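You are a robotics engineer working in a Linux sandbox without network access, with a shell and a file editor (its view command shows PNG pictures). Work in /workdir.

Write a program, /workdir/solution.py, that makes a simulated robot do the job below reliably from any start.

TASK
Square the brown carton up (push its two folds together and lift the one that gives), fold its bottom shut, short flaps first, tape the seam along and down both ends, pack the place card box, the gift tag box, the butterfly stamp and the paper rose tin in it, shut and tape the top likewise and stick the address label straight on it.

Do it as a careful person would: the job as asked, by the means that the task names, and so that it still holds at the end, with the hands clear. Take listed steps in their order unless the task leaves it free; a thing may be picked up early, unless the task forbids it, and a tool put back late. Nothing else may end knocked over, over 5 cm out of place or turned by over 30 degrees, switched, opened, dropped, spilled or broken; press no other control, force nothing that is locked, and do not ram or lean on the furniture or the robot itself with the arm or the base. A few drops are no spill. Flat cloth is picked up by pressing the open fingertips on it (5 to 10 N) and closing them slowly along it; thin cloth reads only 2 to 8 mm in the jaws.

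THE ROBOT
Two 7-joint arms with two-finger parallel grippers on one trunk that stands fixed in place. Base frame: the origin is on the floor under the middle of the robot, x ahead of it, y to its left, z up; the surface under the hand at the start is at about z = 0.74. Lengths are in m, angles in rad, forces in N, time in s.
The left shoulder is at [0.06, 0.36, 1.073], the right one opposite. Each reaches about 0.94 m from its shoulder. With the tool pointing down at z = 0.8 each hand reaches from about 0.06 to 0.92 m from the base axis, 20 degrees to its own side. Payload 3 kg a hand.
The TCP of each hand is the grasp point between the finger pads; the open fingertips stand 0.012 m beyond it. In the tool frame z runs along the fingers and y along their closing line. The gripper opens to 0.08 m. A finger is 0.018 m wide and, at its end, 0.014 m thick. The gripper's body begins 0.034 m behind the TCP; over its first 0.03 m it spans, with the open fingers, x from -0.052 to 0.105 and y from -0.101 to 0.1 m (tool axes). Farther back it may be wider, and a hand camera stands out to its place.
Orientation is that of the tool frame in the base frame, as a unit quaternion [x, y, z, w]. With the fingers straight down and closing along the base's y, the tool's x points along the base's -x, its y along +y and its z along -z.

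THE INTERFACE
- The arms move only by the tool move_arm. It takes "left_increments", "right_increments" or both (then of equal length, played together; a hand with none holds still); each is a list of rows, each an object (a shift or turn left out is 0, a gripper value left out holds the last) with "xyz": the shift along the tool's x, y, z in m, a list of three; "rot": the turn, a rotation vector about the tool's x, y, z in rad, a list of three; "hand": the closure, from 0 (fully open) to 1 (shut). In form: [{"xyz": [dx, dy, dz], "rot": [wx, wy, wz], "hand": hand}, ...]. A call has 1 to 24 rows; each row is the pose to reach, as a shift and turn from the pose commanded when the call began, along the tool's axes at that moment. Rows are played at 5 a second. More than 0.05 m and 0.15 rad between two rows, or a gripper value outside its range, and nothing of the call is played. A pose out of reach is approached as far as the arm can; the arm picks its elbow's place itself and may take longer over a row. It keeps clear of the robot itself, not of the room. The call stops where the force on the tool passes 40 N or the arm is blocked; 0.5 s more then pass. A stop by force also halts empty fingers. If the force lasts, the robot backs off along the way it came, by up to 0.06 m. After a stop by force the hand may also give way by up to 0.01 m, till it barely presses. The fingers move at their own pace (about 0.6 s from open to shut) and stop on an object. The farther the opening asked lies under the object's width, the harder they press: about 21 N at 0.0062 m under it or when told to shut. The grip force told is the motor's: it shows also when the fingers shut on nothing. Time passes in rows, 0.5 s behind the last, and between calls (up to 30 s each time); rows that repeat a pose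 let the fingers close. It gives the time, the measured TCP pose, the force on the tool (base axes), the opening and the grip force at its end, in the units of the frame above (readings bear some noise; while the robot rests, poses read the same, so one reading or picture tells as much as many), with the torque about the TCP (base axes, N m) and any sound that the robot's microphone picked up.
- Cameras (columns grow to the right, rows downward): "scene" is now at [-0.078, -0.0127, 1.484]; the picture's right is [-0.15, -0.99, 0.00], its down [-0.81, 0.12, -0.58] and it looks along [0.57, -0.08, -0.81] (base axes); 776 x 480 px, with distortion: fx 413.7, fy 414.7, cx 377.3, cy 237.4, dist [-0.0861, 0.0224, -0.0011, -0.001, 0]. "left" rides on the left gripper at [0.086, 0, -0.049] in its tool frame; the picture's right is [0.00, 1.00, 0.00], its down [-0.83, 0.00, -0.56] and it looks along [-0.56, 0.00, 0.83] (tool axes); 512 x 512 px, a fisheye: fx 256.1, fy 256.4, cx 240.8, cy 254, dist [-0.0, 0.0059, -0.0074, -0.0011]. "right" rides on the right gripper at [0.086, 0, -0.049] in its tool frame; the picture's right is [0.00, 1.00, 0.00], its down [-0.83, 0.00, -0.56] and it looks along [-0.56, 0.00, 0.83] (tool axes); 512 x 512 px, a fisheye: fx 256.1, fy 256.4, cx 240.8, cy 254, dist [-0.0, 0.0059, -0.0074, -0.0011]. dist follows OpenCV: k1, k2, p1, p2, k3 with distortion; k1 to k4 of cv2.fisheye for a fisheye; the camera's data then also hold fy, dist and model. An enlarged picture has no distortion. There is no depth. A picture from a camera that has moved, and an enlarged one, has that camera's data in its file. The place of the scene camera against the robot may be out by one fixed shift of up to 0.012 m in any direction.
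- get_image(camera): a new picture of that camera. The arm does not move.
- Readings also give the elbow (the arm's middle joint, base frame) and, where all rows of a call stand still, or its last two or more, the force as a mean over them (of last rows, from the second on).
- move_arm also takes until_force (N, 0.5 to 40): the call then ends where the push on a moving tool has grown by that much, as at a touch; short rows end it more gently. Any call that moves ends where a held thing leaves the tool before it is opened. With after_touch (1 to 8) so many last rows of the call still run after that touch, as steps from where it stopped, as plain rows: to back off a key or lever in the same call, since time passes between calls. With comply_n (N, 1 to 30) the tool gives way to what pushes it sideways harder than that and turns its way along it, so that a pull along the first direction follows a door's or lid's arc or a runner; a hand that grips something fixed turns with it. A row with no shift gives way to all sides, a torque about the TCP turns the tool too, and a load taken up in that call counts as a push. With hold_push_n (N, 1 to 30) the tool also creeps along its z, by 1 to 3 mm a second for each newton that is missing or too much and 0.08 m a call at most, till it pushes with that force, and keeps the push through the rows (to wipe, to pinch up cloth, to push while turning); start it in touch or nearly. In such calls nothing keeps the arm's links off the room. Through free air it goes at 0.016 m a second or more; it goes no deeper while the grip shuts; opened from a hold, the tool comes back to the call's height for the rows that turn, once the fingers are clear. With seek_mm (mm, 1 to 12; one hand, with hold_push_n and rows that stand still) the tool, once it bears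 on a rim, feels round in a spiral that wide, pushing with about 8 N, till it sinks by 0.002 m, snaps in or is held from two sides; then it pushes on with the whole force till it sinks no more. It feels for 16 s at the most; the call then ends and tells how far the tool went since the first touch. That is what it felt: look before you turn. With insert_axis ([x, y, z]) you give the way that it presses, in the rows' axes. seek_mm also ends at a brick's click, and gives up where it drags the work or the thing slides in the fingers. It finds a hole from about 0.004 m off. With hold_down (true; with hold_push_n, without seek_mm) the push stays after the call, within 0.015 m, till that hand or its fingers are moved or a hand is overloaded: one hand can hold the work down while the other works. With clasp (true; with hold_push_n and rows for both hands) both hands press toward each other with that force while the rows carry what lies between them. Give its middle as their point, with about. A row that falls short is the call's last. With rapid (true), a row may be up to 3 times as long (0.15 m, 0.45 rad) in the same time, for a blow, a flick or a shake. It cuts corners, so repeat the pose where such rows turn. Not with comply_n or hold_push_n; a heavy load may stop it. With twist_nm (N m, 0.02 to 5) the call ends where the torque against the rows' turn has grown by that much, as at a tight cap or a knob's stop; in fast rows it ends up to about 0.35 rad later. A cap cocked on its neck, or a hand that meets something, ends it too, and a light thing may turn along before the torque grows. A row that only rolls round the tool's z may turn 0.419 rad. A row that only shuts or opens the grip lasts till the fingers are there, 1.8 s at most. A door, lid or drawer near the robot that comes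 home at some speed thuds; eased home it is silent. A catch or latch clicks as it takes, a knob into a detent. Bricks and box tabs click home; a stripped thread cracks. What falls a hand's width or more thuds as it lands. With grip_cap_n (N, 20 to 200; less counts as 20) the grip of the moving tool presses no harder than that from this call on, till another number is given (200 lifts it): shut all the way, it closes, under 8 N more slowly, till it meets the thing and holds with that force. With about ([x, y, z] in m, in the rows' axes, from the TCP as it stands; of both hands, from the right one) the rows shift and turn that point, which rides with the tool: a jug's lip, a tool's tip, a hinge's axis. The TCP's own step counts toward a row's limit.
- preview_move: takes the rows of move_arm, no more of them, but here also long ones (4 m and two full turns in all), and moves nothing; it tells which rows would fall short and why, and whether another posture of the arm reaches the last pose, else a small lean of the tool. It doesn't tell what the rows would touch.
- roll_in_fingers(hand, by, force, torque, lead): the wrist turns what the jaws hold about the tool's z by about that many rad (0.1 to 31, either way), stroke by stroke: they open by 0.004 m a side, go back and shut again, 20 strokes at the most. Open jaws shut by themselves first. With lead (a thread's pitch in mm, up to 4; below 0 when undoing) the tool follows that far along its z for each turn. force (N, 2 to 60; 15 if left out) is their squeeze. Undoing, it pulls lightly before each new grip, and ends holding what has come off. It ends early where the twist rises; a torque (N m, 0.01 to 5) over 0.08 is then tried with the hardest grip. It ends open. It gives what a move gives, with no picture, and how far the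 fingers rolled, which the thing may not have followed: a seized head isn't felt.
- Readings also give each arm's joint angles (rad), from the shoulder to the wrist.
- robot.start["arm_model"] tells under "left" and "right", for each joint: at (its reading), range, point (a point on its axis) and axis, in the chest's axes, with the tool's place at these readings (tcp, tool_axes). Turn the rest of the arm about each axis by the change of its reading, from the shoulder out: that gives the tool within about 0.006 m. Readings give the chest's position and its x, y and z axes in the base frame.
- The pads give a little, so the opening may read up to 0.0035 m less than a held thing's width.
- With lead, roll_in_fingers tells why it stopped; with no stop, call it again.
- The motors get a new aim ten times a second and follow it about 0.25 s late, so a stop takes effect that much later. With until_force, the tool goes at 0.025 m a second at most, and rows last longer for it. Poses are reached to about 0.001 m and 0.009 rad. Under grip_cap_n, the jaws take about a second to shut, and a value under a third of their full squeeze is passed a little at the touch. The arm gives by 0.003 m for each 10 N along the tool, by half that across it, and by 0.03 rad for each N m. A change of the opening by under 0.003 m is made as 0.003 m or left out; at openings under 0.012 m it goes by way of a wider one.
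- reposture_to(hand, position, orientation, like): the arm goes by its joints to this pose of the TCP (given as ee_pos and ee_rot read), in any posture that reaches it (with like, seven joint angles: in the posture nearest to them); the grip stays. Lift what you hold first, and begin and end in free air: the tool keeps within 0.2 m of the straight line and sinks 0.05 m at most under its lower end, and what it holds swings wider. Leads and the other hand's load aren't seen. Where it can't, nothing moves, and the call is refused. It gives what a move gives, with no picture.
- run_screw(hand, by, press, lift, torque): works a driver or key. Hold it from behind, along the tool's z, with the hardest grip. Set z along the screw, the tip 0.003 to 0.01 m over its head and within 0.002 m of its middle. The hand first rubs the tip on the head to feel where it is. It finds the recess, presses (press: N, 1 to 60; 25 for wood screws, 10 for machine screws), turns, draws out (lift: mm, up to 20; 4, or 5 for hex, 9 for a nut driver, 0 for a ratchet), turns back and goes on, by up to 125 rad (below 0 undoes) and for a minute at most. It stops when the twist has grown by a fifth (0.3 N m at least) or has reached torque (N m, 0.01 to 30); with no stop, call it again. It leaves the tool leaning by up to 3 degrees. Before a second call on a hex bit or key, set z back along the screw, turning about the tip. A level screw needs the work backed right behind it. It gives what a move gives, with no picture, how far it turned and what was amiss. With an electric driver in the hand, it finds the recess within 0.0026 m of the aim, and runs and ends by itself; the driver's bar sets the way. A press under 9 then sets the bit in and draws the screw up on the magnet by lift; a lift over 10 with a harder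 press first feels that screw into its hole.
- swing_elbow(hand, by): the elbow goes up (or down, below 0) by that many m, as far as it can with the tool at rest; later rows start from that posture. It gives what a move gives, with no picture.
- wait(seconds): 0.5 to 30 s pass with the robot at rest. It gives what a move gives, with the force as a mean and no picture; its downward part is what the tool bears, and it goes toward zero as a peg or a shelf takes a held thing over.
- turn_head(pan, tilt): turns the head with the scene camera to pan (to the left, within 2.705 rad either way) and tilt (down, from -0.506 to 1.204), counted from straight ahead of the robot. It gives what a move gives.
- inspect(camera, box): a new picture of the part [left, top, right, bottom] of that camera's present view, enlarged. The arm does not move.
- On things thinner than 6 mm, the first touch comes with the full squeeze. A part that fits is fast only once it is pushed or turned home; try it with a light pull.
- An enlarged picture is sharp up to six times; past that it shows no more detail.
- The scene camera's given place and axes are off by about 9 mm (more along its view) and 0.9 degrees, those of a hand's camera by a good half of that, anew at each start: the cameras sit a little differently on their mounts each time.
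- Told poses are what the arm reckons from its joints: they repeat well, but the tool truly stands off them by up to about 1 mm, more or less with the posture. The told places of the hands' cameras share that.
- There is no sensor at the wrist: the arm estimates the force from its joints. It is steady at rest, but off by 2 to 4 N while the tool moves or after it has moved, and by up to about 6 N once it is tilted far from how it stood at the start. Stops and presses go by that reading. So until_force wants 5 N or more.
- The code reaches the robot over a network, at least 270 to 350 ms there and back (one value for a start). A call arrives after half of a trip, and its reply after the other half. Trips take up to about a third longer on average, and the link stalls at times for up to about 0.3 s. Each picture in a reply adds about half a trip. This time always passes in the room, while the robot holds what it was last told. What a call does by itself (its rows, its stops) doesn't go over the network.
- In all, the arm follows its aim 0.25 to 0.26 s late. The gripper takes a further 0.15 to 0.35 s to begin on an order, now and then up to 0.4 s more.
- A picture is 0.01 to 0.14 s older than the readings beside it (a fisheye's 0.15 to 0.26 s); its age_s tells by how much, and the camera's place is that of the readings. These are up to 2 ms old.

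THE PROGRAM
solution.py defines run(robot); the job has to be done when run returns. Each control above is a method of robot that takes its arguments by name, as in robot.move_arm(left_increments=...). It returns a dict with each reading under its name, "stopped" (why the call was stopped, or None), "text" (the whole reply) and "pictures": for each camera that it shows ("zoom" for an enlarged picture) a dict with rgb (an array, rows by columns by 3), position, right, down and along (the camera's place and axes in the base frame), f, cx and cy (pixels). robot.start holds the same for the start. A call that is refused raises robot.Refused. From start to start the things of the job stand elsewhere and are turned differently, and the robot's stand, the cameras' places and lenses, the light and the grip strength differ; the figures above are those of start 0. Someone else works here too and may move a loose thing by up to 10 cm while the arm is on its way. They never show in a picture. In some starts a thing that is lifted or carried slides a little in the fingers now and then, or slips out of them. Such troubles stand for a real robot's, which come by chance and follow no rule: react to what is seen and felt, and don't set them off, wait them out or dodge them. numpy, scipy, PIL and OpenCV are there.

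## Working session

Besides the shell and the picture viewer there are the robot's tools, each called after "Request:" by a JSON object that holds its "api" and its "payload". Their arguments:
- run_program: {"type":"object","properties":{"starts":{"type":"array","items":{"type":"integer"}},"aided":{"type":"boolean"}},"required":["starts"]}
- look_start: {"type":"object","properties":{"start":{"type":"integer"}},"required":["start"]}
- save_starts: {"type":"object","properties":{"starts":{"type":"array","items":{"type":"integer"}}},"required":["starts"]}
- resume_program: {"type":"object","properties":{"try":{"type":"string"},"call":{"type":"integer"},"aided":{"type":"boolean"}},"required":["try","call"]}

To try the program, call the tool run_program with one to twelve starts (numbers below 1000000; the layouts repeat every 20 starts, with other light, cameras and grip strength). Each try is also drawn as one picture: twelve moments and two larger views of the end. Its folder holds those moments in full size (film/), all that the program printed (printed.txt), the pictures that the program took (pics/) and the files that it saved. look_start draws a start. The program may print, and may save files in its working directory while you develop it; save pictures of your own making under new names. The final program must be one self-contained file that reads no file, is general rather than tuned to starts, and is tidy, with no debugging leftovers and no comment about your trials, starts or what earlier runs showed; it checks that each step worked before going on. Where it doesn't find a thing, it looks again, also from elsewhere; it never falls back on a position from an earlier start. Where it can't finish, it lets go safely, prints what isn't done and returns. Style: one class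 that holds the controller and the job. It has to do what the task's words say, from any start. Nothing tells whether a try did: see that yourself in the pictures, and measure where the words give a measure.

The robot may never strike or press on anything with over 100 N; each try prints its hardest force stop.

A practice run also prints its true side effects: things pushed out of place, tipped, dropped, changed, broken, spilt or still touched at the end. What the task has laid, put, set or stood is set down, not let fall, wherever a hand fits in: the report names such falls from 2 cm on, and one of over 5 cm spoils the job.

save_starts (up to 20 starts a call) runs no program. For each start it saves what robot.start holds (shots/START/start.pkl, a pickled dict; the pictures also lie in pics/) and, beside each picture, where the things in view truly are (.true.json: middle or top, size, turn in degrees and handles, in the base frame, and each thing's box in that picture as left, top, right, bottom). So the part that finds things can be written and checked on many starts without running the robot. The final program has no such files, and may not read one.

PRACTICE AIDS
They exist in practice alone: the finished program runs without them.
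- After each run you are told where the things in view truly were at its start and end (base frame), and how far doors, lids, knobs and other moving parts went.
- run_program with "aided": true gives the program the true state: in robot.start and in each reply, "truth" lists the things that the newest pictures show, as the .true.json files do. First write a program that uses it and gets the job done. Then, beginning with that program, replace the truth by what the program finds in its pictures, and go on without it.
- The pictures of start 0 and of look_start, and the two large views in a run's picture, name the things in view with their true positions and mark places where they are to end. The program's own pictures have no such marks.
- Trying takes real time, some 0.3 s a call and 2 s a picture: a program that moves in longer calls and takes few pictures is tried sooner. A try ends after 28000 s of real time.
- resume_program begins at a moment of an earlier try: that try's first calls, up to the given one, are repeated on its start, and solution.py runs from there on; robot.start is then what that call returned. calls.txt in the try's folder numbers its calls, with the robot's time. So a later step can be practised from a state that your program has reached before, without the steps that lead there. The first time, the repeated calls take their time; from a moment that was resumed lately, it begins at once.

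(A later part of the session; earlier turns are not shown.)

Request:
{"api": "run_program", "payload": {"starts": [240,242,243,246,247,251,255,258], "aided": true}}

```text
start 240: the program ran to its end; ended at 289 s after 134 calls; force stops 0; side effects: none; picture: runs/119_start240/film.png
truly, at the start (base frame, m): brown carton middle [0.365, 0.015, 0.742], turned -88.0 degrees; place card box middle [0.489, 0.374, 0.762], turned -8.0 degrees; brown carton inside top [0.32, 0.013, 0.818], turned -88.0 degrees; gift tag box middle [0.582, 0.364, 0.76], turned -8.0 degrees; butterfly stamp middle [0.471, 0.243, 0.759], turned -3.0 degrees; paper rose tin middle [0.564, 0.23, 0.762], turned -8.0 degrees; address label middle [0.44, -0.511, 0.815], turned -108.0 degrees; order board middle [0.527, 0.306, 0.743], turned -8.0 degrees; brown carton back top flap middle [0.458, -0.132, 0.751], turned to 0.0 degrees (shut 90.0, open 0.0); brown carton front top flap middle [0.453, 0.017, 0.742], turned to 0.0 degrees (shut 90.0, open 0.0); brown carton back wall middle [0.369, -0.135, 0.751], turned to 178.0 degrees (shut 90.0, open 0.0); brown carton left top flap middle [0.448, 0.052, 0.748], turned to 0.0 degrees (shut 90.0, open 0.0); carton leaflet middle [0.714, -0.139, 0.873], turned -89.0 degrees; brown carton left wall middle [0.363, 0.05, 0.748], turned to 2.0 degrees (shut 90.0, open 0.0); brown carton back bottom flap middle [0.28, -0.138, 0.751], turned to 0.0 degrees (shut 90.0, open 0.0); red parcel tape gun middle [0.404, -0.316, 0.769], turned 3.0 degrees
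truly, at the end (base frame, m): brown carton middle [0.392, 0.046, 0.866], turned -104.0 degrees; place card box middle [0.489, 0.374, 0.762], turned -8.0 degrees; brown carton inside top [0.467, 0.027, 0.911], turned -104.0 degrees; gift tag box middle [0.582, 0.364, 0.76], turned -8.0 degrees; butterfly stamp middle [0.471, 0.243, 0.759], turned -3.0 degrees; paper rose tin middle [0.564, 0.23, 0.762], turned -8.0 degrees; address label middle [0.44, -0.511, 0.815], turned -108.0 degrees; label feeder middle [0.464, -0.519, 0.777], turned -108.0 degrees; order board middle [0.527, 0.306, 0.743], turned -8.0 degrees; brown carton left wall middle [0.494, 0.133, 0.866], turned to 87.7 degrees (shut 90.0, open 0.0); brown carton left bottom flap middle [0.483, 0.096, 0.912], turned to 91.9 degrees (shut 90.0, open 0.0); carton leaflet middle [0.722, -0.136, 0.873], turned -87.0 degrees; brown carton left top flap middle [0.494, 0.133, 0.782], turned to 0.0 degrees (shut 90.0, open 0.0); brown carton right wall middle [0.439, -0.084, 0.866], turned to 87.7 degrees (shut 90.0, open 0.0); brown carton right bottom flap middle [0.449, -0.047, 0.914], turned to 88.7 degrees (shut 90.0, open 0.0); brown carton back bottom flap middle [0.51, 0.01, 0.94], turned to 53.2 degrees (shut 90.0, open 0.0)
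truly, parts that move: brown carton back top flap turns from 90 (shut) to 0 (open) degrees: 0 at the start, -0.1 to 1.2 on the way, 0.5 at the end; brown carton front top flap turns from 90 (shut) to 0 (open) degrees: 0 at the start, 0 to 1.2 on the way, 1.1 at the end; brown carton back wall turns from 90 (shut) to 0 (open) degrees: 178 at the start, 45.3 to 178 on the way, 92.3 at the end; brown carton left top flap turns from 90 (shut) to 0 (open) degrees: 0 at the start, 0 to 0.1 on the way, 0 at the end; brown carton left wall turns from 90 (shut) to 0 (open) degrees: 2 at the start, 2 to 134.7 on the way, 87.7 at the end; brown carton back bottom flap turns from 90 (shut) to 0 (open) degrees: 0 at the start, 0 to 90.3 on the way, 53.2 at the end; brown carton right top flap turns from 90 (shut) to 0 (open) degrees: -0 at the start, -0 to 0.7 on the way, 0.7 at the end; brown carton right wall turns from 90 (shut) to 0 (open) degrees: 2 at the start, 2 to 134.7 on the way, 87.7 at the end

start 242: the program ran to its end; ended at 274 s after 123 calls; force stops 0; side effects: none; picture: runs/119_start242/film.png
truly, at the start (base frame, m): brown carton middle [0.574, 0.091, 0.742], turned -74.0 degrees; place card box middle [0.564, 0.462, 0.762], turned -24.0 degrees; brown carton inside top [0.531, 0.079, 0.818], turned -74.0 degrees; gift tag box middle [0.651, 0.426, 0.76], turned -24.0 degrees; butterfly stamp middle [0.511, 0.341, 0.759], turned -19.0 degrees; paper rose tin middle [0.597, 0.303, 0.762], turned -24.0 degrees; address label middle [0.543, -0.468, 0.815], turned -89.0 degrees; brown carton back bottom flap middle [0.53, -0.078, 0.751], turned to 0.0 degrees (shut 90.0, open 0.0); brown carton back wall middle [0.616, -0.053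, 0.751], turned to 178.0 degrees (shut 90.0, open 0.0); order board middle [0.582, 0.386, 0.743], turned -24.0 degrees; brown carton front bottom flap middle [0.489, 0.066, 0.742], turned to 0.0 degrees (shut 90.0, open 0.0); brown carton back top flap middle [0.701, -0.029, 0.751], turned to 0.0 degrees (shut 90.0, open 0.0); brown carton left bottom flap middle [0.483, 0.101, 0.748], turned to 0.0 degrees (shut 90.0, open 0.0); brown carton left wall middle [0.565, 0.125, 0.748], turned to 2.0 degrees (shut 90.0, open 0.0); red parcel tape gun middle [0.572, -0.292, 0.769], turned -2.0 degrees; brown carton front top flap middle [0.66, 0.115, 0.742], turned to 0.0 degrees (shut 90.0, open 0.0)
truly, at the end (base frame, m): brown carton middle [0.447, 0.099, 0.866], turned -105.0 degrees; place card box middle [0.564, 0.462, 0.762], turned -24.0 degrees; brown carton inside top [0.521, 0.079, 0.911], turned -105.0 degrees; gift tag box middle [0.651, 0.426, 0.76], turned -24.0 degrees; butterfly stamp middle [0.511, 0.341, 0.759], turned -19.0 degrees; paper rose tin middle [0.597, 0.303, 0.762], turned -24.0 degrees; address label middle [0.543, -0.468, 0.815], turned -89.0 degrees; brown carton left wall middle [0.549, 0.184, 0.866], turned to 87.4 degrees (shut 90.0, open 0.0); brown carton left bottom flap middle [0.538, 0.148, 0.913], turned to 90.1 degrees (shut 90.0, open 0.0); label feeder middle [0.569, -0.468, 0.777], turned -89.0 degrees; order board middle [0.582, 0.386, 0.743], turned -24.0 degrees; brown carton front bottom flap middle [0.477, 0.091, 0.94], turned to 53.3 degrees (shut 90.0, open 0.0); brown carton back bottom flap middle [0.564, 0.061, 0.94], turned to 53.3 degrees (shut 90.0, open 0.0); brown carton left top flap middle [0.549, 0.184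, 0.782], turned to 0.1 degrees (shut 90.0, open 0.0); red parcel tape gun middle [0.392, -0.28, 0.769], turned 14.0 degrees; brown carton back wall middle [0.594, 0.053, 0.866], turned to 92.6 degrees (shut 90.0, open 0.0)
truly, parts that move: brown carton back bottom flap turns from 90 (shut) to 0 (open) degrees: 0 at the start, 0 to 90.3 on the way, 53.3 at the end; brown carton back wall turns from 90 (shut) to 0 (open) degrees: 178 at the start, 45.2 to 178 on the way, 92.6 at the end; brown carton front bottom flap turns from 90 (shut) to 0 (open) degrees: 0 at the start, 0 to 90.3 on the way, 53.3 at the end; brown carton back top flap turns from 90 (shut) to 0 (open) degrees: 0 at the start, -0.1 to 1.4 on the way, 1.1 at the end; brown carton left bottom flap turns from 90 (shut) to 0 (open) degrees: 0 at the start, 0 to 169.1 on the way, 90.1 at the end; brown carton left wall turns from 90 (shut) to 0 (open) degrees: 2 at the start, 2 to 134.8 on the way, 87.4 at the end; brown carton front top flap turns from 90 (shut) to 0 (open) degrees: 0 at the start, 0 to 1.1 on the way, 1.1 at the end; brown carton left top flap turns from 90 (shut) to 0 (open) degrees: 0 at the start, 0 to 0.1 on the way, 0.1 at the end

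start 243: the program ran to its end; ended at 244 s after 112 calls; force stops 0; side effects: oc gun on the floor; picture: runs/119_start243/film.png
truly, at the start (base frame, m): brown carton middle [0.606, 0.066, 0.742], turned -86.0 degrees; place card box middle [0.649, 0.363, 0.762], turned 68.0 degrees; brown carton inside top [0.562, 0.063, 0.818], turned -86.0 degrees; gift tag box middle [0.681, 0.451, 0.76], turned 68.0 degrees; butterfly stamp middle [0.771, 0.313, 0.759], turned 73.0 degrees; paper rose tin middle [0.807, 0.4, 0.762], turned 68.0 degrees; address label middle [0.58, -0.53, 0.815], turned -54.0 degrees; brown carton back wall middle [0.616, -0.084, 0.751], turned to 178.0 degrees (shut 90.0, open 0.0); brown carton back top flap middle [0.705, -0.078, 0.751], turned to 0.0 degrees (shut 90.0, open 0.0); brown carton back bottom flap middle [0.528, -0.09, 0.751], turned to 0.0 degrees (shut 90.0, open 0.0); red parcel tape gun middle [0.657, -0.337, 0.769], turned 0.0 degrees; order board middle [0.724, 0.383, 0.743], turned 68.0 degrees; brown carton front top flap middle [0.695, 0.072, 0.742], turned to 0.0 degrees (shut 90.0, open 0.0); carton leaflet middle [0.912, -0.006, 0.873], turned -79.0 degrees; brown carton left wall middle [0.604, 0.101, 0.748], turned to 2.0 degrees (shut 90.0, open 0.0); brown carton left top flap middle [0.689, 0.107, 0.748], turned to 0.0 degrees (shut 90.0, open 0.0)
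truly, at the end (base frame, m): brown carton middle [0.497, 0.073, 0.866], turned -105.0 degrees; place card box middle [0.649, 0.363, 0.762], turned 68.0 degrees; brown carton inside top [0.571, 0.054, 0.911], turned -105.0 degrees; gift tag box middle [0.681, 0.451, 0.76], turned 68.0 degrees; butterfly stamp middle [0.771, 0.313, 0.759], turned 73.0 degrees; paper rose tin middle [0.807, 0.4, 0.762], turned 68.0 degrees; address label middle [0.58, -0.53, 0.815], turned -54.0 degrees; label feeder middle [0.601, -0.515, 0.777], turned -54.0 degrees; brown carton left wall middle [0.599, 0.158, 0.866], turned to 87.4 degrees (shut 90.0, open 0.0); brown carton left bottom flap middle [0.587, 0.122, 0.913], turned to 90.0 degrees (shut 90.0, open 0.0); order board middle [0.724, 0.383, 0.743], turned 68.0 degrees; brown carton front bottom flap middle [0.526, 0.065, 0.94], turned to 53.3 degrees (shut 90.0, open 0.0); brown carton left top flap middle [0.599, 0.158, 0.782], turned to -0.0 degrees (shut 90.0, open 0.0); brown carton back bottom flap middle [0.614, 0.035, 0.94], turned to 53.3 degrees (shut 90.0, open 0.0); brown carton right wall middle [0.541, -0.058, 0.866], turned to 87.4 degrees (shut 90.0, open 0.0); brown carton right bottom flap middle [0.552, -0.021, 0.913], turned to 90.8 degrees (shut 90.0, open 0.0)
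truly, parts that move: brown carton back wall turns from 90 (shut) to 0 (open) degrees: 178 at the start, 45.3 to 178 on the way, 92.6 at the end; brown carton back top flap turns from 90 (shut) to 0 (open) degrees: 0 at the start, -0.2 to 1.1 on the way, 1.1 at the end; brown carton back bottom flap turns from 90 (shut) to 0 (open) degrees: 0 at the start, 0 to 90.3 on the way, 53.3 at the end; brown carton front top flap turns from 90 (shut) to 0 (open) degrees: 0 at the start, 0 to 1.2 on the way, 1.2 at the end; brown carton left wall turns from 90 (shut) to 0 (open) degrees: 2 at the start, 2 to 134.7 on the way, 87.4 at the end; brown carton left top flap turns from 90 (shut) to 0 (open) degrees: 0 at the start, 0 to 0 on the way, -0 at the end; brown carton left bottom flap turns from 90 (shut) to 0 (open) degrees: 0 at the start, 0 to 166.6 on the way, 90 at the end; brown carton right wall turns from 90 (shut) to 0 (open) degrees: 2 at the start, 2 to 89 on the way, 87.4 at the end

start 246: the program ran to its end; ended at 247 s after 112 calls; force stops 0; side effects: oc gun on the floor; picture: runs/119_start246/film.png
truly, at the start (base frame, m): brown carton middle [0.59, 0.062, 0.742], turned -88.0 degrees; place card box middle [0.641, 0.423, 0.762], turned -14.0 degrees; brown carton inside top [0.545, 0.06, 0.818], turned -88.0 degrees; gift tag box middle [0.733, 0.404, 0.76], turned -14.0 degrees; butterfly stamp middle [0.61, 0.295, 0.759], turned -9.0 degrees; paper rose tin middle [0.701, 0.273, 0.762], turned -14.0 degrees; address label middle [0.587, -0.504, 0.815], turned -124.0 degrees; brown carton back top flap middle [0.683, -0.086, 0.751], turned to 0.0 degrees (shut 90.0, open 0.0); brown carton back wall middle [0.594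, -0.088, 0.751], turned to 178.0 degrees (shut 90.0, open 0.0); red parcel tape gun middle [0.623, -0.334, 0.769], turned -1.0 degrees; brown carton back bottom flap middle [0.505, -0.091, 0.751], turned to 0.0 degrees (shut 90.0, open 0.0); brown carton left bottom flap middle [0.504, 0.094, 0.748], turned to 0.0 degrees (shut 90.0, open 0.0); brown carton front top flap middle [0.679, 0.064, 0.742], turned to 0.0 degrees (shut 90.0, open 0.0); brown carton left wall middle [0.589, 0.097, 0.748], turned to 2.0 degrees (shut 90.0, open 0.0); brown carton front bottom flap middle [0.501, 0.059, 0.742], turned to 0.0 degrees (shut 90.0, open 0.0); carton leaflet middle [0.93, -0.013, 0.873], turned -89.0 degrees
truly, at the end (base frame, m): brown carton middle [0.497, 0.083, 0.866], turned -105.0 degrees; place card box middle [0.641, 0.423, 0.762], turned -14.0 degrees; brown carton inside top [0.571, 0.063, 0.911], turned -105.0 degrees; gift tag box middle [0.733, 0.404, 0.76], turned -14.0 degrees; butterfly stamp middle [0.61, 0.295, 0.759], turned -9.0 degrees; paper rose tin middle [0.701, 0.273, 0.762], turned -14.0 degrees; address label middle [0.587, -0.504, 0.815], turned -124.0 degrees; brown carton left wall middle [0.599, 0.168, 0.866], turned to 87.4 degrees (shut 90.0, open 0.0); brown carton left bottom flap middle [0.587, 0.132, 0.912], turned to 91.8 degrees (shut 90.0, open 0.0); label feeder middle [0.609, -0.519, 0.777], turned -124.0 degrees; order board middle [0.672, 0.352, 0.743], turned -14.0 degrees; brown carton front bottom flap middle [0.526, 0.075, 0.94], turned to 53.3 degrees (shut 90.0, open 0.0); brown carton left top flap middle [0.599, 0.168, 0.782], turned to -0.0 degrees (shut 90.0, open 0.0); brown carton back bottom flap middle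 [0.614, 0.045, 0.94], turned to 53.3 degrees (shut 90.0, open 0.0); brown carton right wall middle [0.542, -0.048, 0.866], turned to 87.4 degrees (shut 90.0, open 0.0); brown carton back wall middle [0.644, 0.038, 0.866], turned to 92.6 degrees (shut 90.0, open 0.0)
truly, parts that move: brown carton back top flap turns from 90 (shut) to 0 (open) degrees: 0 at the start, 0 to 1.5 on the way, 0.9 at the end; brown carton back wall turns from 90 (shut) to 0 (open) degrees: 178 at the start, 45.1 to 178 on the way, 92.6 at the end; brown carton back bottom flap turns from 90 (shut) to 0 (open) degrees: 0 at the start, -0.2 to 90.3 on the way, 53.3 at the end; brown carton left bottom flap turns from 90 (shut) to 0 (open) degrees: 0 at the start, 0 to 171.5 on the way, 91.8 at the end; brown carton front top flap turns from 90 (shut) to 0 (open) degrees: 0 at the start, -0.3 to 0.6 on the way, 0.6 at the end; brown carton left wall turns from 90 (shut) to 0 (open) degrees: 2 at the start, 2 to 134.9 on the way, 87.4 at the end; brown carton front bottom flap turns from 90 (shut) to 0 (open) degrees: 0 at the start, -0.2 to 90.3 on the way, 53.3 at the end; brown carton right wall turns from 90 (shut) to 0 (open) degrees: 2 at the start, 2 to 89.5 on the way, 87.4 at the end

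start 247: the program ran to its end; ended at 149 s after 66 calls; force stops 0; side effects: none; picture: runs/119_start247/film.png
truly, at the start (base frame, m): brown carton middle [0.51, 0.07, 0.742], turned -90.0 degrees; place card box middle [0.523, 0.368, 0.762], turned 101.0 degrees; brown carton inside top [0.465, 0.07, 0.818], turned -90.0 degrees; gift tag box middle [0.502, 0.46, 0.76], turned 101.0 degrees; butterfly stamp middle [0.653, 0.393, 0.759], turned 106.0 degrees; paper rose tin middle [0.635, 0.486, 0.762], turned 101.0 degrees; address label middle [0.544, -0.435, 0.815], turned -90.0 degrees; carton leaflet middle [0.83, -0.02, 0.873], turned -90.0 degrees; order board middle [0.575, 0.426, 0.743], turned 101.0 degrees; brown carton back top flap middle [0.599, -0.08, 0.751], turned to 0.0 degrees (shut 90.0, open 0.0); brown carton back wall middle [0.51, -0.08, 0.751], turned to 178.0 degrees (shut 90.0, open 0.0); red parcel tape gun middle [0.53, -0.29, 0.769], turned 0.0 degrees; brown carton front top flap middle [0.599, 0.07, 0.742], turned to 0.0 degrees (shut 90.0, open 0.0); brown carton left top flap middle [0.595, 0.105, 0.748], turned to 0.0 degrees (shut 90.0, open 0.0); brown carton back bottom flap middle [0.421, -0.08, 0.751], turned to 0.0 degrees (shut 90.0, open 0.0); brown carton left wall middle [0.51, 0.105, 0.748], turned to 2.0 degrees (shut 90.0, open 0.0)
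truly, at the end (base frame, m): brown carton middle [0.503, 0.187, 0.742], turned -89.0 degrees; place card box middle [0.523, 0.368, 0.762], turned 101.0 degrees; brown carton inside top [0.459, 0.186, 0.818], turned -89.0 degrees; gift tag box middle [0.502, 0.46, 0.76], turned 101.0 degrees; butterfly stamp middle [0.653, 0.393, 0.759], turned 106.0 degrees; paper rose tin middle [0.635, 0.486, 0.762], turned 101.0 degrees; address label middle [0.544, -0.435, 0.815], turned -90.0 degrees; label feeder middle [0.57, -0.435, 0.777], turned -90.0 degrees; brown carton left top flap middle [0.588, 0.24, 0.792], turned to 0.1 degrees (shut 90.0, open 0.0); red parcel tape gun middle [0.53, -0.29, 0.769], turned 0.0 degrees; order board middle [0.575, 0.426, 0.743], turned 101.0 degrees; brown carton left wall middle [0.503, 0.239, 0.792], turned to 38.3 degrees (shut 90.0, open 0.0); brown carton left bottom flap middle [0.418, 0.238, 0.792], turned to 0.1 degrees (shut 90.0, open 0.0); brown carton front top flap middle [0.592, 0.187, 0.742], turned to -0.0 degrees (shut 90.0, open 0.0); brown carton back top flap middle [0.593, 0.07, 0.838], turned to 0.0 degrees (shut 90.0, open 0.0); brown carton back wall middle [0.504, 0.069, 0.838], turned to 141.7 degrees (shut 90.0, open 0.0)
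truly, parts that move: brown carton back top flap turns from 90 (shut) to 0 (open) degrees: 0 at the start, 0 to 0 on the way, 0 at the end; brown carton back wall turns from 90 (shut) to 0 (open) degrees: 178 at the start, 78.4 to 178 on the way, 141.7 at the end; brown carton front top flap turns from 90 (shut) to 0 (open) degrees: 0 at the start, 0 to 0.1 on the way, -0 at the end; brown carton left top flap turns from 90 (shut) to 0 (open) degrees: 0 at the start, 0 to 0.1 on the way, 0.1 at the end; brown carton back bottom flap turns from 90 (shut) to 0 (open) degrees: 0 at the start, 0 to 0 on the way, 0 at the end; brown carton left wall turns from 90 (shut) to 0 (open) degrees: 2 at the start, 2 to 101.6 on the way, 38.3 at the end; brown carton right top flap turns from 90 (shut) to 0 (open) degrees: -0 at the start, -0 to -0 on the way, -0 at the end; brown carton right wall turns from 90 (shut) to 0 (open) degrees: 2 at the start, 2 to 38.3 on the way, 38.3 at the end

start 251: the program ran to its end; ended at 266 s after 114 calls; force stops 0; side effects: none; picture: runs/119_start251/film.png
truly, at the start (base frame, m): brown carton middle [0.634, 0.079, 0.742], turned -90.0 degrees; place card box middle [0.631, 0.294, 0.762], turned 123.0 degrees; brown carton inside top [0.589, 0.079, 0.818], turned -90.0 degrees; gift tag box middle [0.578, 0.372, 0.76], turned 123.0 degrees; butterfly stamp middle [0.742, 0.365, 0.759], turned 128.0 degrees; paper rose tin middle [0.691, 0.445, 0.762], turned 123.0 degrees; address label middle [0.632, -0.492, 0.815], turned -112.0 degrees; brown carton back bottom flap middle [0.544, -0.071, 0.751], turned to 0.0 degrees (shut 90.0, open 0.0); brown carton right bottom flap middle [0.547, -0.106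, 0.744], turned to -0.0 degrees (shut 90.0, open 0.0); brown carton back wall middle [0.632, -0.071, 0.751], turned to 178.0 degrees (shut 90.0, open 0.0); red parcel tape gun middle [0.626, -0.315, 0.769], turned -7.0 degrees; brown carton back top flap middle [0.721, -0.072, 0.751], turned to 0.0 degrees (shut 90.0, open 0.0); brown carton front bottom flap middle [0.545, 0.079, 0.742], turned to 0.0 degrees (shut 90.0, open 0.0); brown carton left bottom flap middle [0.549, 0.114, 0.748], turned to 0.0 degrees (shut 90.0, open 0.0); brown carton left wall middle [0.634, 0.114, 0.748], turned to 2.0 degrees (shut 90.0, open 0.0); brown carton front top flap middle [0.722, 0.078, 0.742], turned to 0.0 degrees (shut 90.0, open 0.0)
truly, at the end (base frame, m): brown carton middle [0.496, 0.077, 0.866], turned -107.0 degrees; place card box middle [0.631, 0.294, 0.762], turned 123.0 degrees; brown carton inside top [0.569, 0.055, 0.911], turned -107.0 degrees; gift tag box middle [0.578, 0.372, 0.76], turned 123.0 degrees; butterfly stamp middle [0.742, 0.365, 0.759], turned 128.0 degrees; paper rose tin middle [0.691, 0.445, 0.762], turned 123.0 degrees; address label middle [0.632, -0.492, 0.815], turned -112.0 degrees; brown carton left wall middle [0.601, 0.16, 0.866], turned to 88.2 degrees (shut 90.0, open 0.0); brown carton left bottom flap middle [0.589, 0.123, 0.913], turned to 90.4 degrees (shut 90.0, open 0.0); label feeder middle [0.656, -0.502, 0.777], turned -112.0 degrees; order board middle [0.658, 0.367, 0.743], turned 123.0 degrees; brown carton front bottom flap middle [0.525, 0.068, 0.94], turned to 53.3 degrees (shut 90.0, open 0.0); brown carton left top flap middle [0.601, 0.16, 0.782], turned to 0.0 degrees (shut 90.0, open 0.0); brown carton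 back bottom flap middle [0.612, 0.037, 0.94], turned to 53.2 degrees (shut 90.0, open 0.0); brown carton right wall middle [0.536, -0.054, 0.866], turned to 88.2 degrees (shut 90.0, open 0.0); brown carton right bottom flap middle [0.548, -0.018, 0.913], turned to 90.6 degrees (shut 90.0, open 0.0)
truly, parts that move: brown carton back bottom flap turns from 90 (shut) to 0 (open) degrees: 0 at the start, -1.5 to 90.6 on the way, 53.2 at the end; brown carton right bottom flap turns from 90 (shut) to 0 (open) degrees: -0 at the start, -0 to 169.6 on the way, 90.6 at the end; brown carton back wall turns from 90 (shut) to 0 (open) degrees: 178 at the start, 45.9 to 178 on the way, 91.8 at the end; brown carton back top flap turns from 90 (shut) to 0 (open) degrees: 0 at the start, -0.4 to 0.9 on the way, 0.9 at the end; brown carton front bottom flap turns from 90 (shut) to 0 (open) degrees: 0 at the start, -1.5 to 90.4 on the way, 53.3 at the end; brown carton left bottom flap turns from 90 (shut) to 0 (open) degrees: 0 at the start, 0 to 169.8 on the way, 90.4 at the end; brown carton left wall turns from 90 (shut) to 0 (open) degrees: 2 at the start, 2 to 134.1 on the way, 88.2 at the end; brown carton front top flap turns from 90 (shut) to 0 (open) degrees: 0 at the start, 0 to 0.9 on the way, 0.9 at the end

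start 255: the program ran to its end; ended at 275 s after 122 calls; force stops 0; side effects: oc gun on the floor; picture: runs/119_start255/film.png
truly, at the start (base frame, m): brown carton middle [0.49, 0.012, 0.742], turned -77.0 degrees; place card box middle [0.546, 0.298, 0.762], turned 94.0 degrees; brown carton inside top [0.447, 0.001, 0.818], turned -77.0 degrees; gift tag box middle [0.537, 0.391, 0.76], turned 94.0 degrees; butterfly stamp middle [0.677, 0.306, 0.759], turned 99.0 degrees; paper rose tin middle [0.672, 0.4, 0.762], turned 94.0 degrees; address label middle [0.538, -0.516, 0.815], turned -81.0 degrees; carton leaflet middle [0.76, -0.045, 0.873], turned -87.0 degrees; brown carton back top flap middle [0.611, -0.114, 0.751], turned to -0.0 degrees (shut 90.0, open 0.0); order board middle [0.605, 0.348, 0.743], turned 94.0 degrees; red parcel tape gun middle [0.56, -0.345, 0.769], turned -3.0 degrees; brown carton back wall middle [0.525, -0.134, 0.751], turned to 178.0 degrees (shut 90.0, open 0.0); brown carton back bottom flap middle [0.438, -0.155, 0.751], turned to 0.0 degrees (shut 90.0, open 0.0); brown carton left top flap middle [0.565, 0.065, 0.748], turned to 0.0 degrees (shut 90.0, open 0.0); brown carton left wall middle [0.482, 0.046, 0.748], turned to 2.0 degrees (shut 90.0, open 0.0); brown carton front top flap middle [0.577, 0.032, 0.742], turned to 0.0 degrees (shut 90.0, open 0.0)
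truly, at the end (base frame, m): brown carton middle [0.433, 0.068, 0.866], turned -105.0 degrees; place card box middle [0.546, 0.298, 0.762], turned 94.0 degrees; brown carton inside top [0.508, 0.048, 0.911], turned -105.0 degrees; gift tag box middle [0.537, 0.391, 0.76], turned 94.0 degrees; butterfly stamp middle [0.677, 0.306, 0.759], turned 99.0 degrees; paper rose tin middle [0.672, 0.4, 0.762], turned 94.0 degrees; address label middle [0.538, -0.516, 0.815], turned -81.0 degrees; label feeder middle [0.563, -0.512, 0.777], turned -81.0 degrees; brown carton left wall middle [0.536, 0.153, 0.866], turned to 87.4 degrees (shut 90.0, open 0.0); brown carton left bottom flap middle [0.524, 0.117, 0.913], turned to 90.1 degrees (shut 90.0, open 0.0); order board middle [0.605, 0.348, 0.743], turned 94.0 degrees; brown carton front bottom flap middle [0.463, 0.06, 0.94], turned to 53.3 degrees (shut 90.0, open 0.0); brown carton left top flap middle [0.536, 0.153, 0.782], turned to 0.0 degrees (shut 90.0, open 0.0); brown carton back bottom flap middle [0.551, 0.03, 0.94], turned to 53.0 degrees (shut 90.0, open 0.0); brown carton right wall middle [0.478, -0.063, 0.866], turned to 87.4 degrees (shut 90.0, open 0.0); brown carton right bottom flap middle [0.49, -0.027, 0.914], turned to 89.5 degrees (shut 90.0, open 0.0)
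truly, parts that move: brown carton back top flap turns from 90 (shut) to 0 (open) degrees: -0 at the start, -0.3 to 1.4 on the way, 0.8 at the end; brown carton back wall turns from 90 (shut) to 0 (open) degrees: 178 at the start, 45.4 to 178 on the way, 92.6 at the end; brown carton back bottom flap turns from 90 (shut) to 0 (open) degrees: 0 at the start, 0 to 90 on the way, 53 at the end; brown carton left top flap turns from 90 (shut) to 0 (open) degrees: 0 at the start, 0 to 0 on the way, 0 at the end; brown carton left wall turns from 90 (shut) to 0 (open) degrees: 2 at the start, 2 to 134.6 on the way, 87.4 at the end; brown carton front top flap turns from 90 (shut) to 0 (open) degrees: 0 at the start, 0 to 1 on the way, 1 at the end; brown carton right wall turns from 90 (shut) to 0 (open) degrees: 2 at the start, 2 to 90.5 on the way, 87.4 at the end; brown carton right top flap turns from 90 (shut) to 0 (open) degrees: -0 at the start, -0 to -0 on the way, 0 at the end

start 258: the program ran to its end; ended at 309 s after 120 calls; force stops 1, the hardest at 40 N; side effects: none; picture: runs/119_start258/film.png
truly, at the start (base frame, m): brown carton middle [0.452, 0.01, 0.742], turned -79.0 degrees; place card box middle [0.463, 0.24, 0.762], turned 148.0 degrees; brown carton inside top [0.408, 0.001, 0.818], turned -79.0 degrees; gift tag box middle [0.381, 0.287, 0.76], turned 148.0 degrees; butterfly stamp middle [0.533, 0.352, 0.759], turned 153.0 degrees; paper rose tin middle [0.453, 0.402, 0.762], turned 148.0 degrees; address label middle [0.501, -0.527, 0.815], turned -70.0 degrees; brown carton back wall middle [0.48, -0.137, 0.751], turned to 178.0 degrees (shut 90.0, open 0.0); brown carton back top flap middle [0.567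, -0.12, 0.751], turned to 0.0 degrees (shut 90.0, open 0.0); brown carton back bottom flap middle [0.393, -0.154, 0.751], turned to 0.0 degrees (shut 90.0, open 0.0); brown carton left wall middle [0.445, 0.044, 0.748], turned to 2.0 degrees (shut 90.0, open 0.0); brown carton front top flap middle [0.539, 0.027, 0.742], turned to 0.0 degrees (shut 90.0, open 0.0); brown carton left top flap middle [0.528, 0.06, 0.748], turned to 0.0 degrees (shut 90.0, open 0.0); brown carton front bottom flap middle [0.364, -0.007, 0.742], turned to 0.0 degrees (shut 90.0, open 0.0); brown carton left bottom flap middle [0.362, 0.028, 0.748], turned to 0.0 degrees (shut 90.0, open 0.0); order board middle [0.456, 0.318, 0.743], turned 148.0 degrees
truly, at the end (base frame, m): brown carton middle [0.453, 0.068, 0.745], turned -91.0 degrees; place card box middle [0.463, 0.24, 0.762], turned 148.0 degrees; brown carton inside top [0.409, 0.066, 0.822], turned -91.0 degrees; gift tag box middle [0.381, 0.287, 0.76], turned 148.0 degrees; butterfly stamp middle [0.533, 0.352, 0.759], turned 153.0 degrees; paper rose tin middle [0.453, 0.402, 0.762], turned 148.0 degrees; address label middle [0.501, -0.527, 0.815], turned -70.0 degrees; red parcel tape gun middle [0.569, -0.329, 0.769], turned 1.0 degrees; label feeder middle [0.526, -0.518, 0.777], turned -70.0 degrees; order board middle [0.456, 0.318, 0.743], turned 148.0 degrees; brown carton left top flap middle [0.539, 0.114, 0.792], turned to -0.1 degrees (shut 90.0, open 0.0); brown carton right top flap middle [0.536, -0.108, 0.782], turned to 0.0 degrees (shut 90.0, open 0.0); brown carton back top flap middle [0.54, -0.061, 0.828], turned to 0.4 degrees (shut 90.0, open 0.0); brown carton left wall middle [0.454, 0.115,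 0.792], turned to 33.8 degrees (shut 90.0, open 0.0); brown carton right wall middle [0.451, -0.107, 0.782], turned to 33.8 degrees (shut 90.0, open 0.0); brown carton back wall middle [0.451, -0.06, 0.828], turned to 146.2 degrees (shut 90.0, open 0.0)
truly, parts that move: brown carton back wall turns from 90 (shut) to 0 (open) degrees: 178 at the start, 85.4 to 178 on the way, 146.2 at the end; brown carton back top flap turns from 90 (shut) to 0 (open) degrees: 0 at the start, 0 to 0.5 on the way, 0.4 at the end; brown carton back bottom flap turns from 90 (shut) to 0 (open) degrees: 0 at the start, 0 to 0.4 on the way, 0.4 at the end; brown carton left wall turns from 90 (shut) to 0 (open) degrees: 2 at the start, 2 to 94.6 on the way, 33.8 at the end; brown carton front top flap turns from 90 (shut) to 0 (open) degrees: 0 at the start, 0 to 0.3 on the way, 0.2 at the end; brown carton left top flap turns from 90 (shut) to 0 (open) degrees: 0 at the start, -0.2 to 0 on the way, -0.1 at the end; brown carton front bottom flap turns from 90 (shut) to 0 (open) degrees: 0 at the start, -0.1 to 0.1 on the way, 0.1 at the end; brown carton left bottom flap turns from 90 (shut) to 0 (open) degrees: 0 at the start, 0 to 0.3 on the way, 0.2 at the end
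```

```bash
cd /workdir; for d in runs/119_*; do echo $d; grep -E "DROP|RIGHT|TOPPLE|AFTER|Trouble|FAILED" $d/log.txt | grep -v "gun slipped out of the right hand\.$" | cut -c1-130; done
```

```text
runs/119_start240
DROP 0 row 10 of 16 [ 0.428 -0.266  1.101]
FAILED at call 133 AttributeError("Can't get local object 'EXTRA.<locals>.r2'") ['EXTRA:1972', 'dump:1917']
runs/119_start242
DROP 0 row 8 of 14 [ 0.478 -0.217  1.086]
FAILED at call 122 AttributeError("Can't get local object 'EXTRA.<locals>.r2'") ['EXTRA:1972', 'dump:1917']
runs/119_start243
DROP 0 row 8 of 14 [ 0.536 -0.246  1.085]
FAILED at call 111 AttributeError("Can't get local object 'EXTRA.<locals>.r2'") ['EXTRA:1972', 'dump:1917']
runs/119_start246
DROP 0 row 10 of 14 [ 0.515 -0.217  1.128]
FAILED at call 111 AttributeError("Can't get local object 'EXTRA.<locals>.r2'") ['EXTRA:1972', 'dump:1917']
runs/119_start247
Trouble: the carton is not to be seen.
FAILED at call 65 KeyError('flat carton') ['<genexpr>:1927', 'attempt:1756', 'square_up:1112', 'open_folds:1091', 'slide_flat:1071
runs/119_start251
DROP 0 row 9 of 14 [ 0.522 -0.236  1.108]
FAILED at call 113 AttributeError("Can't get local object 'EXTRA.<locals>.r2'") ['EXTRA:1972', 'dump:1917']
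runs/119_start255
DROP 0 row 8 of 14 [ 0.466 -0.257  1.085]
FAILED at call 121 AttributeError("Can't get local object 'EXTRA.<locals>.r2'") ['EXTRA:1972', 'dump:1917']
runs/119_start258
Trouble: stopped in row 3 (left hand): the force on the tool passed its limit at 40 N (the readings are from after the stop); the 
Trouble: the carton is not to be seen.
FAILED at call 119 KeyError('flat carton') ['<genexpr>:1927', 'attempt:1756', 'square_up:1112', 'open_folds:1091', 'slide_flat:107
```

```bash
cd /workdir; for s in 247 258; do cut -c1-230 runs/119_start$s/log.txt; done; grep -n -A32 "def raising" src/30_poses.py | cut -c1-125
```

```text
== 1 find the things: call 19 t 31   wall -0.87
  #52 see carton False score 0.13 moved [0. 0. 0.] err carton -4.9 -111.1 -1.1
  #55 see carton False score 0.32 moved [0. 0. 0.] err carton -4.9 -111.1 -1.1
  #57 see carton False score 0.35 moved [0. 0. 0.] err carton -4.9 -111.1 -1.1
TROUBLE at call 60 t 141 ['square_up:1122', 'leave:1128', 'find:685']
TROUBLE left [0.6  0.4  1.08] [-0.1  0.9 -1.1] [-1.58  0.57  1.7   2.04 -0.6   1.24  0.36]
TROUBLE right [ 0.6  -0.4   1.08] [ 0.3  2.6 -1.6] [-1.58  0.56  1.7   2.04 -0.6   1.24  0.35]
Trouble: the carton is not to be seen.
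FAILED at call 65 KeyError('flat carton') ['<genexpr>:1927', 'attempt:1756', 'square_up:1112', 'open_folds:1091', 'slide_flat:1071']
left [0.6  0.4  1.08] [-0.6  0.2  0.8] [-1.58  0.57  1.7   2.04 -0.59  1.24  0.35]
right [ 0.6   -0.401  1.08 ] [1.4 1.5 0.3] [-1.58  0.56  1.7   2.04 -0.6   1.24  0.35]
PEAK MB 143 cpu 11
== 1 find the things: call 20 t 33   wall -0.92
  #45 STRAIN open_folds right 9.00 -> 2.56 (best 2.51) [ 0.5 -0.5 -0.4  2.6 -0.   1.   1.7]
  #52 STOP stopped in row 3 (left hand): the force on the tool passed its limit at 40 N (the readings are from after the stop); the ['attempt', 'square_up', 'play', 'move']
TROUBLE at call 52 t 118 ['square_up:1113', 'play:1014', 'move:372']
TROUBLE left [0.438 0.098 0.754] [-3.4  3.3  6.4] [0.33 0.48 0.3  2.51 0.59 0.06 1.6 ]
TROUBLE right [ 0.446 -0.274  0.833] [-1.6 -3.1 -0.3] [ 0.65  0.1  -0.4   2.72  0.68  0.35  1.17]
Trouble: stopped in row 3 (left hand): the force on the tool passed its limit at 40 N (the readings are from after the stop); the commanded pose is now the measured one.
  #60 STRAIN open_folds left 5.13 -> 3.32 (best 1.56) [-0.5 -0.5  1.   2.4  0.7  1.1  1.7]
  #61 STRAIN open_folds right 9.00 -> 5.45 (best 3.53) [ 2.5  0.6 -2.5  2.6  0.5  1.1  1.3]
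  #69 STRAIN open_folds left 5.80 -> 2.38 (best 1.92) [ 2.5  0.8 -2.1  2.5  0.8  1.2  1.6]
  #70 STRAIN open_folds right 9.00 -> 4.37 (best 3.78) [-2.5  0.5  2.6  2.6 -0.1  1.   1.8]
  #88 STRAIN open_folds right 9.00 -> 6.10 (best 2.86) [ 2.5  0.6 -2.5  2.6  0.6  1.1  1.3]
  #106 see carton False score 0.20 moved [0. 0. 0.] err carton -6.2 -103.3 -0.9
  #109 see carton False score 0.24 moved [0. 0. 0.] err carton -6.2 -103.3 -0.9
  #111 see carton False score 0.32 moved [0. 0. 0.] err carton -6.2 -103.3 -0.9
TROUBLE at call 114 t 301 ['square_up:1122', 'leave:1128', 'find:685']
TROUBLE left [0.599 0.4   1.08 ] [-0.6 -0.8  0.5] [-1.59  0.56  1.7   2.04 -0.59  1.24  0.36]
TROUBLE right [ 0.6  -0.4   1.08] [-0.4  0.7 -0.1] [-1.59  0.56  1.7   2.05 -0.6   1.24  0.36]
Trouble: the carton is not to be seen.
FAILED at call 119 KeyError('flat carton') ['<genexpr>:1927', 'attempt:1756', 'square_up:1112', 'open_folds:1091', 'slide_flat:1071']
left [0.599 0.4   1.08 ] [-1.9 -0.4  1.7] [-1.59  0.56  1.7   2.04 -0.59  1.24  0.36]
right [ 0.6   -0.401  1.079] [-0.5  1.1  0.1] [-1.59  0.56  1.7   2.05 -0.6   1.24  0.36]
PEAK MB 143 cpu 17
20:    def raising(self):
21-        return [self.at_folds(*row) for row in (
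22-            (1.8, -0.009), (1.8, 0.009), (6, 0.009), (12, 0.007), (20, 0.004), (30, 0.002),
23-            (40, 0.0015, 20, 3, 30, -0.01), (52, 0.0015, 19, 6, 48, -0.025), (65, 0.0015, 12, 8, 58, -0.04),
24-            (78, 0.002, 6, 9, 63, -0.05), (92, 0.0035, 0, 9, 65, -0.05))]
25-
26-    def overbending(self):
27-        bending = [(angle, np.interp(angle, (106, 127), (0.0035, 0.002)), -3)
28-                   for angle in (99, 106, 113, 120, 127, 133)]
29-        easing = [(angle, (angle - 100) * 4e-5, 0) for angle in (125, 115, 105, 95, 84)]
30-        return [{'right': self.at_folds(*row, shift=-0.05)['right']} for row in bending + easing]
31-
32-    def squaring(self):
33-        """The steps that need room beside the flat carton."""
34-        return self.raising() + [shifted(self.clasp(STAND_UP, 0, 0.02), y * Y) for y in (-0.055, -0.085)]
35-
36-    def clasp(self, hold, angle, gap, lift=0.0):
37-        """Both hands at the end walls of a carton that has rolled by an angle and is lifted off the table."""
38-        (x0, x1, z0, z1), (x, z), roll = hold
39-        spin = turn(Y, angle)
40-        height = lift - spin.apply([(a, 0, b) for a in (x0, x1) for b in (z0, z1)])[:, 2].min()
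41-        point = spin.apply((x, 0, z)) + height * Z
42-        return {hand: self.inward(hand, point + side * (END + gap) * Y, 83, roll + angle)
43-                for hand, side in SIDE.items()}
44-
45-    @staticmethod
46-    def at_short_flaps(hinge, angle, radius, tilt, face=1):
47-        """The inner finger of each open hand on the outer (1) or inner (-1) face of a short flap."""
48-        step = {}
49-        for hand, side in SIDE.items():
50-            attitude = turn(X, -side * tilt) * DOWN
51-            along, normal = turn(X, side * angle).apply([Z, side * face * Y])
52-            rim = min((TIP - side * y * Y for y in (0.04, 0.054)), key=lambda part: attitude.apply(part) @ normal)
```

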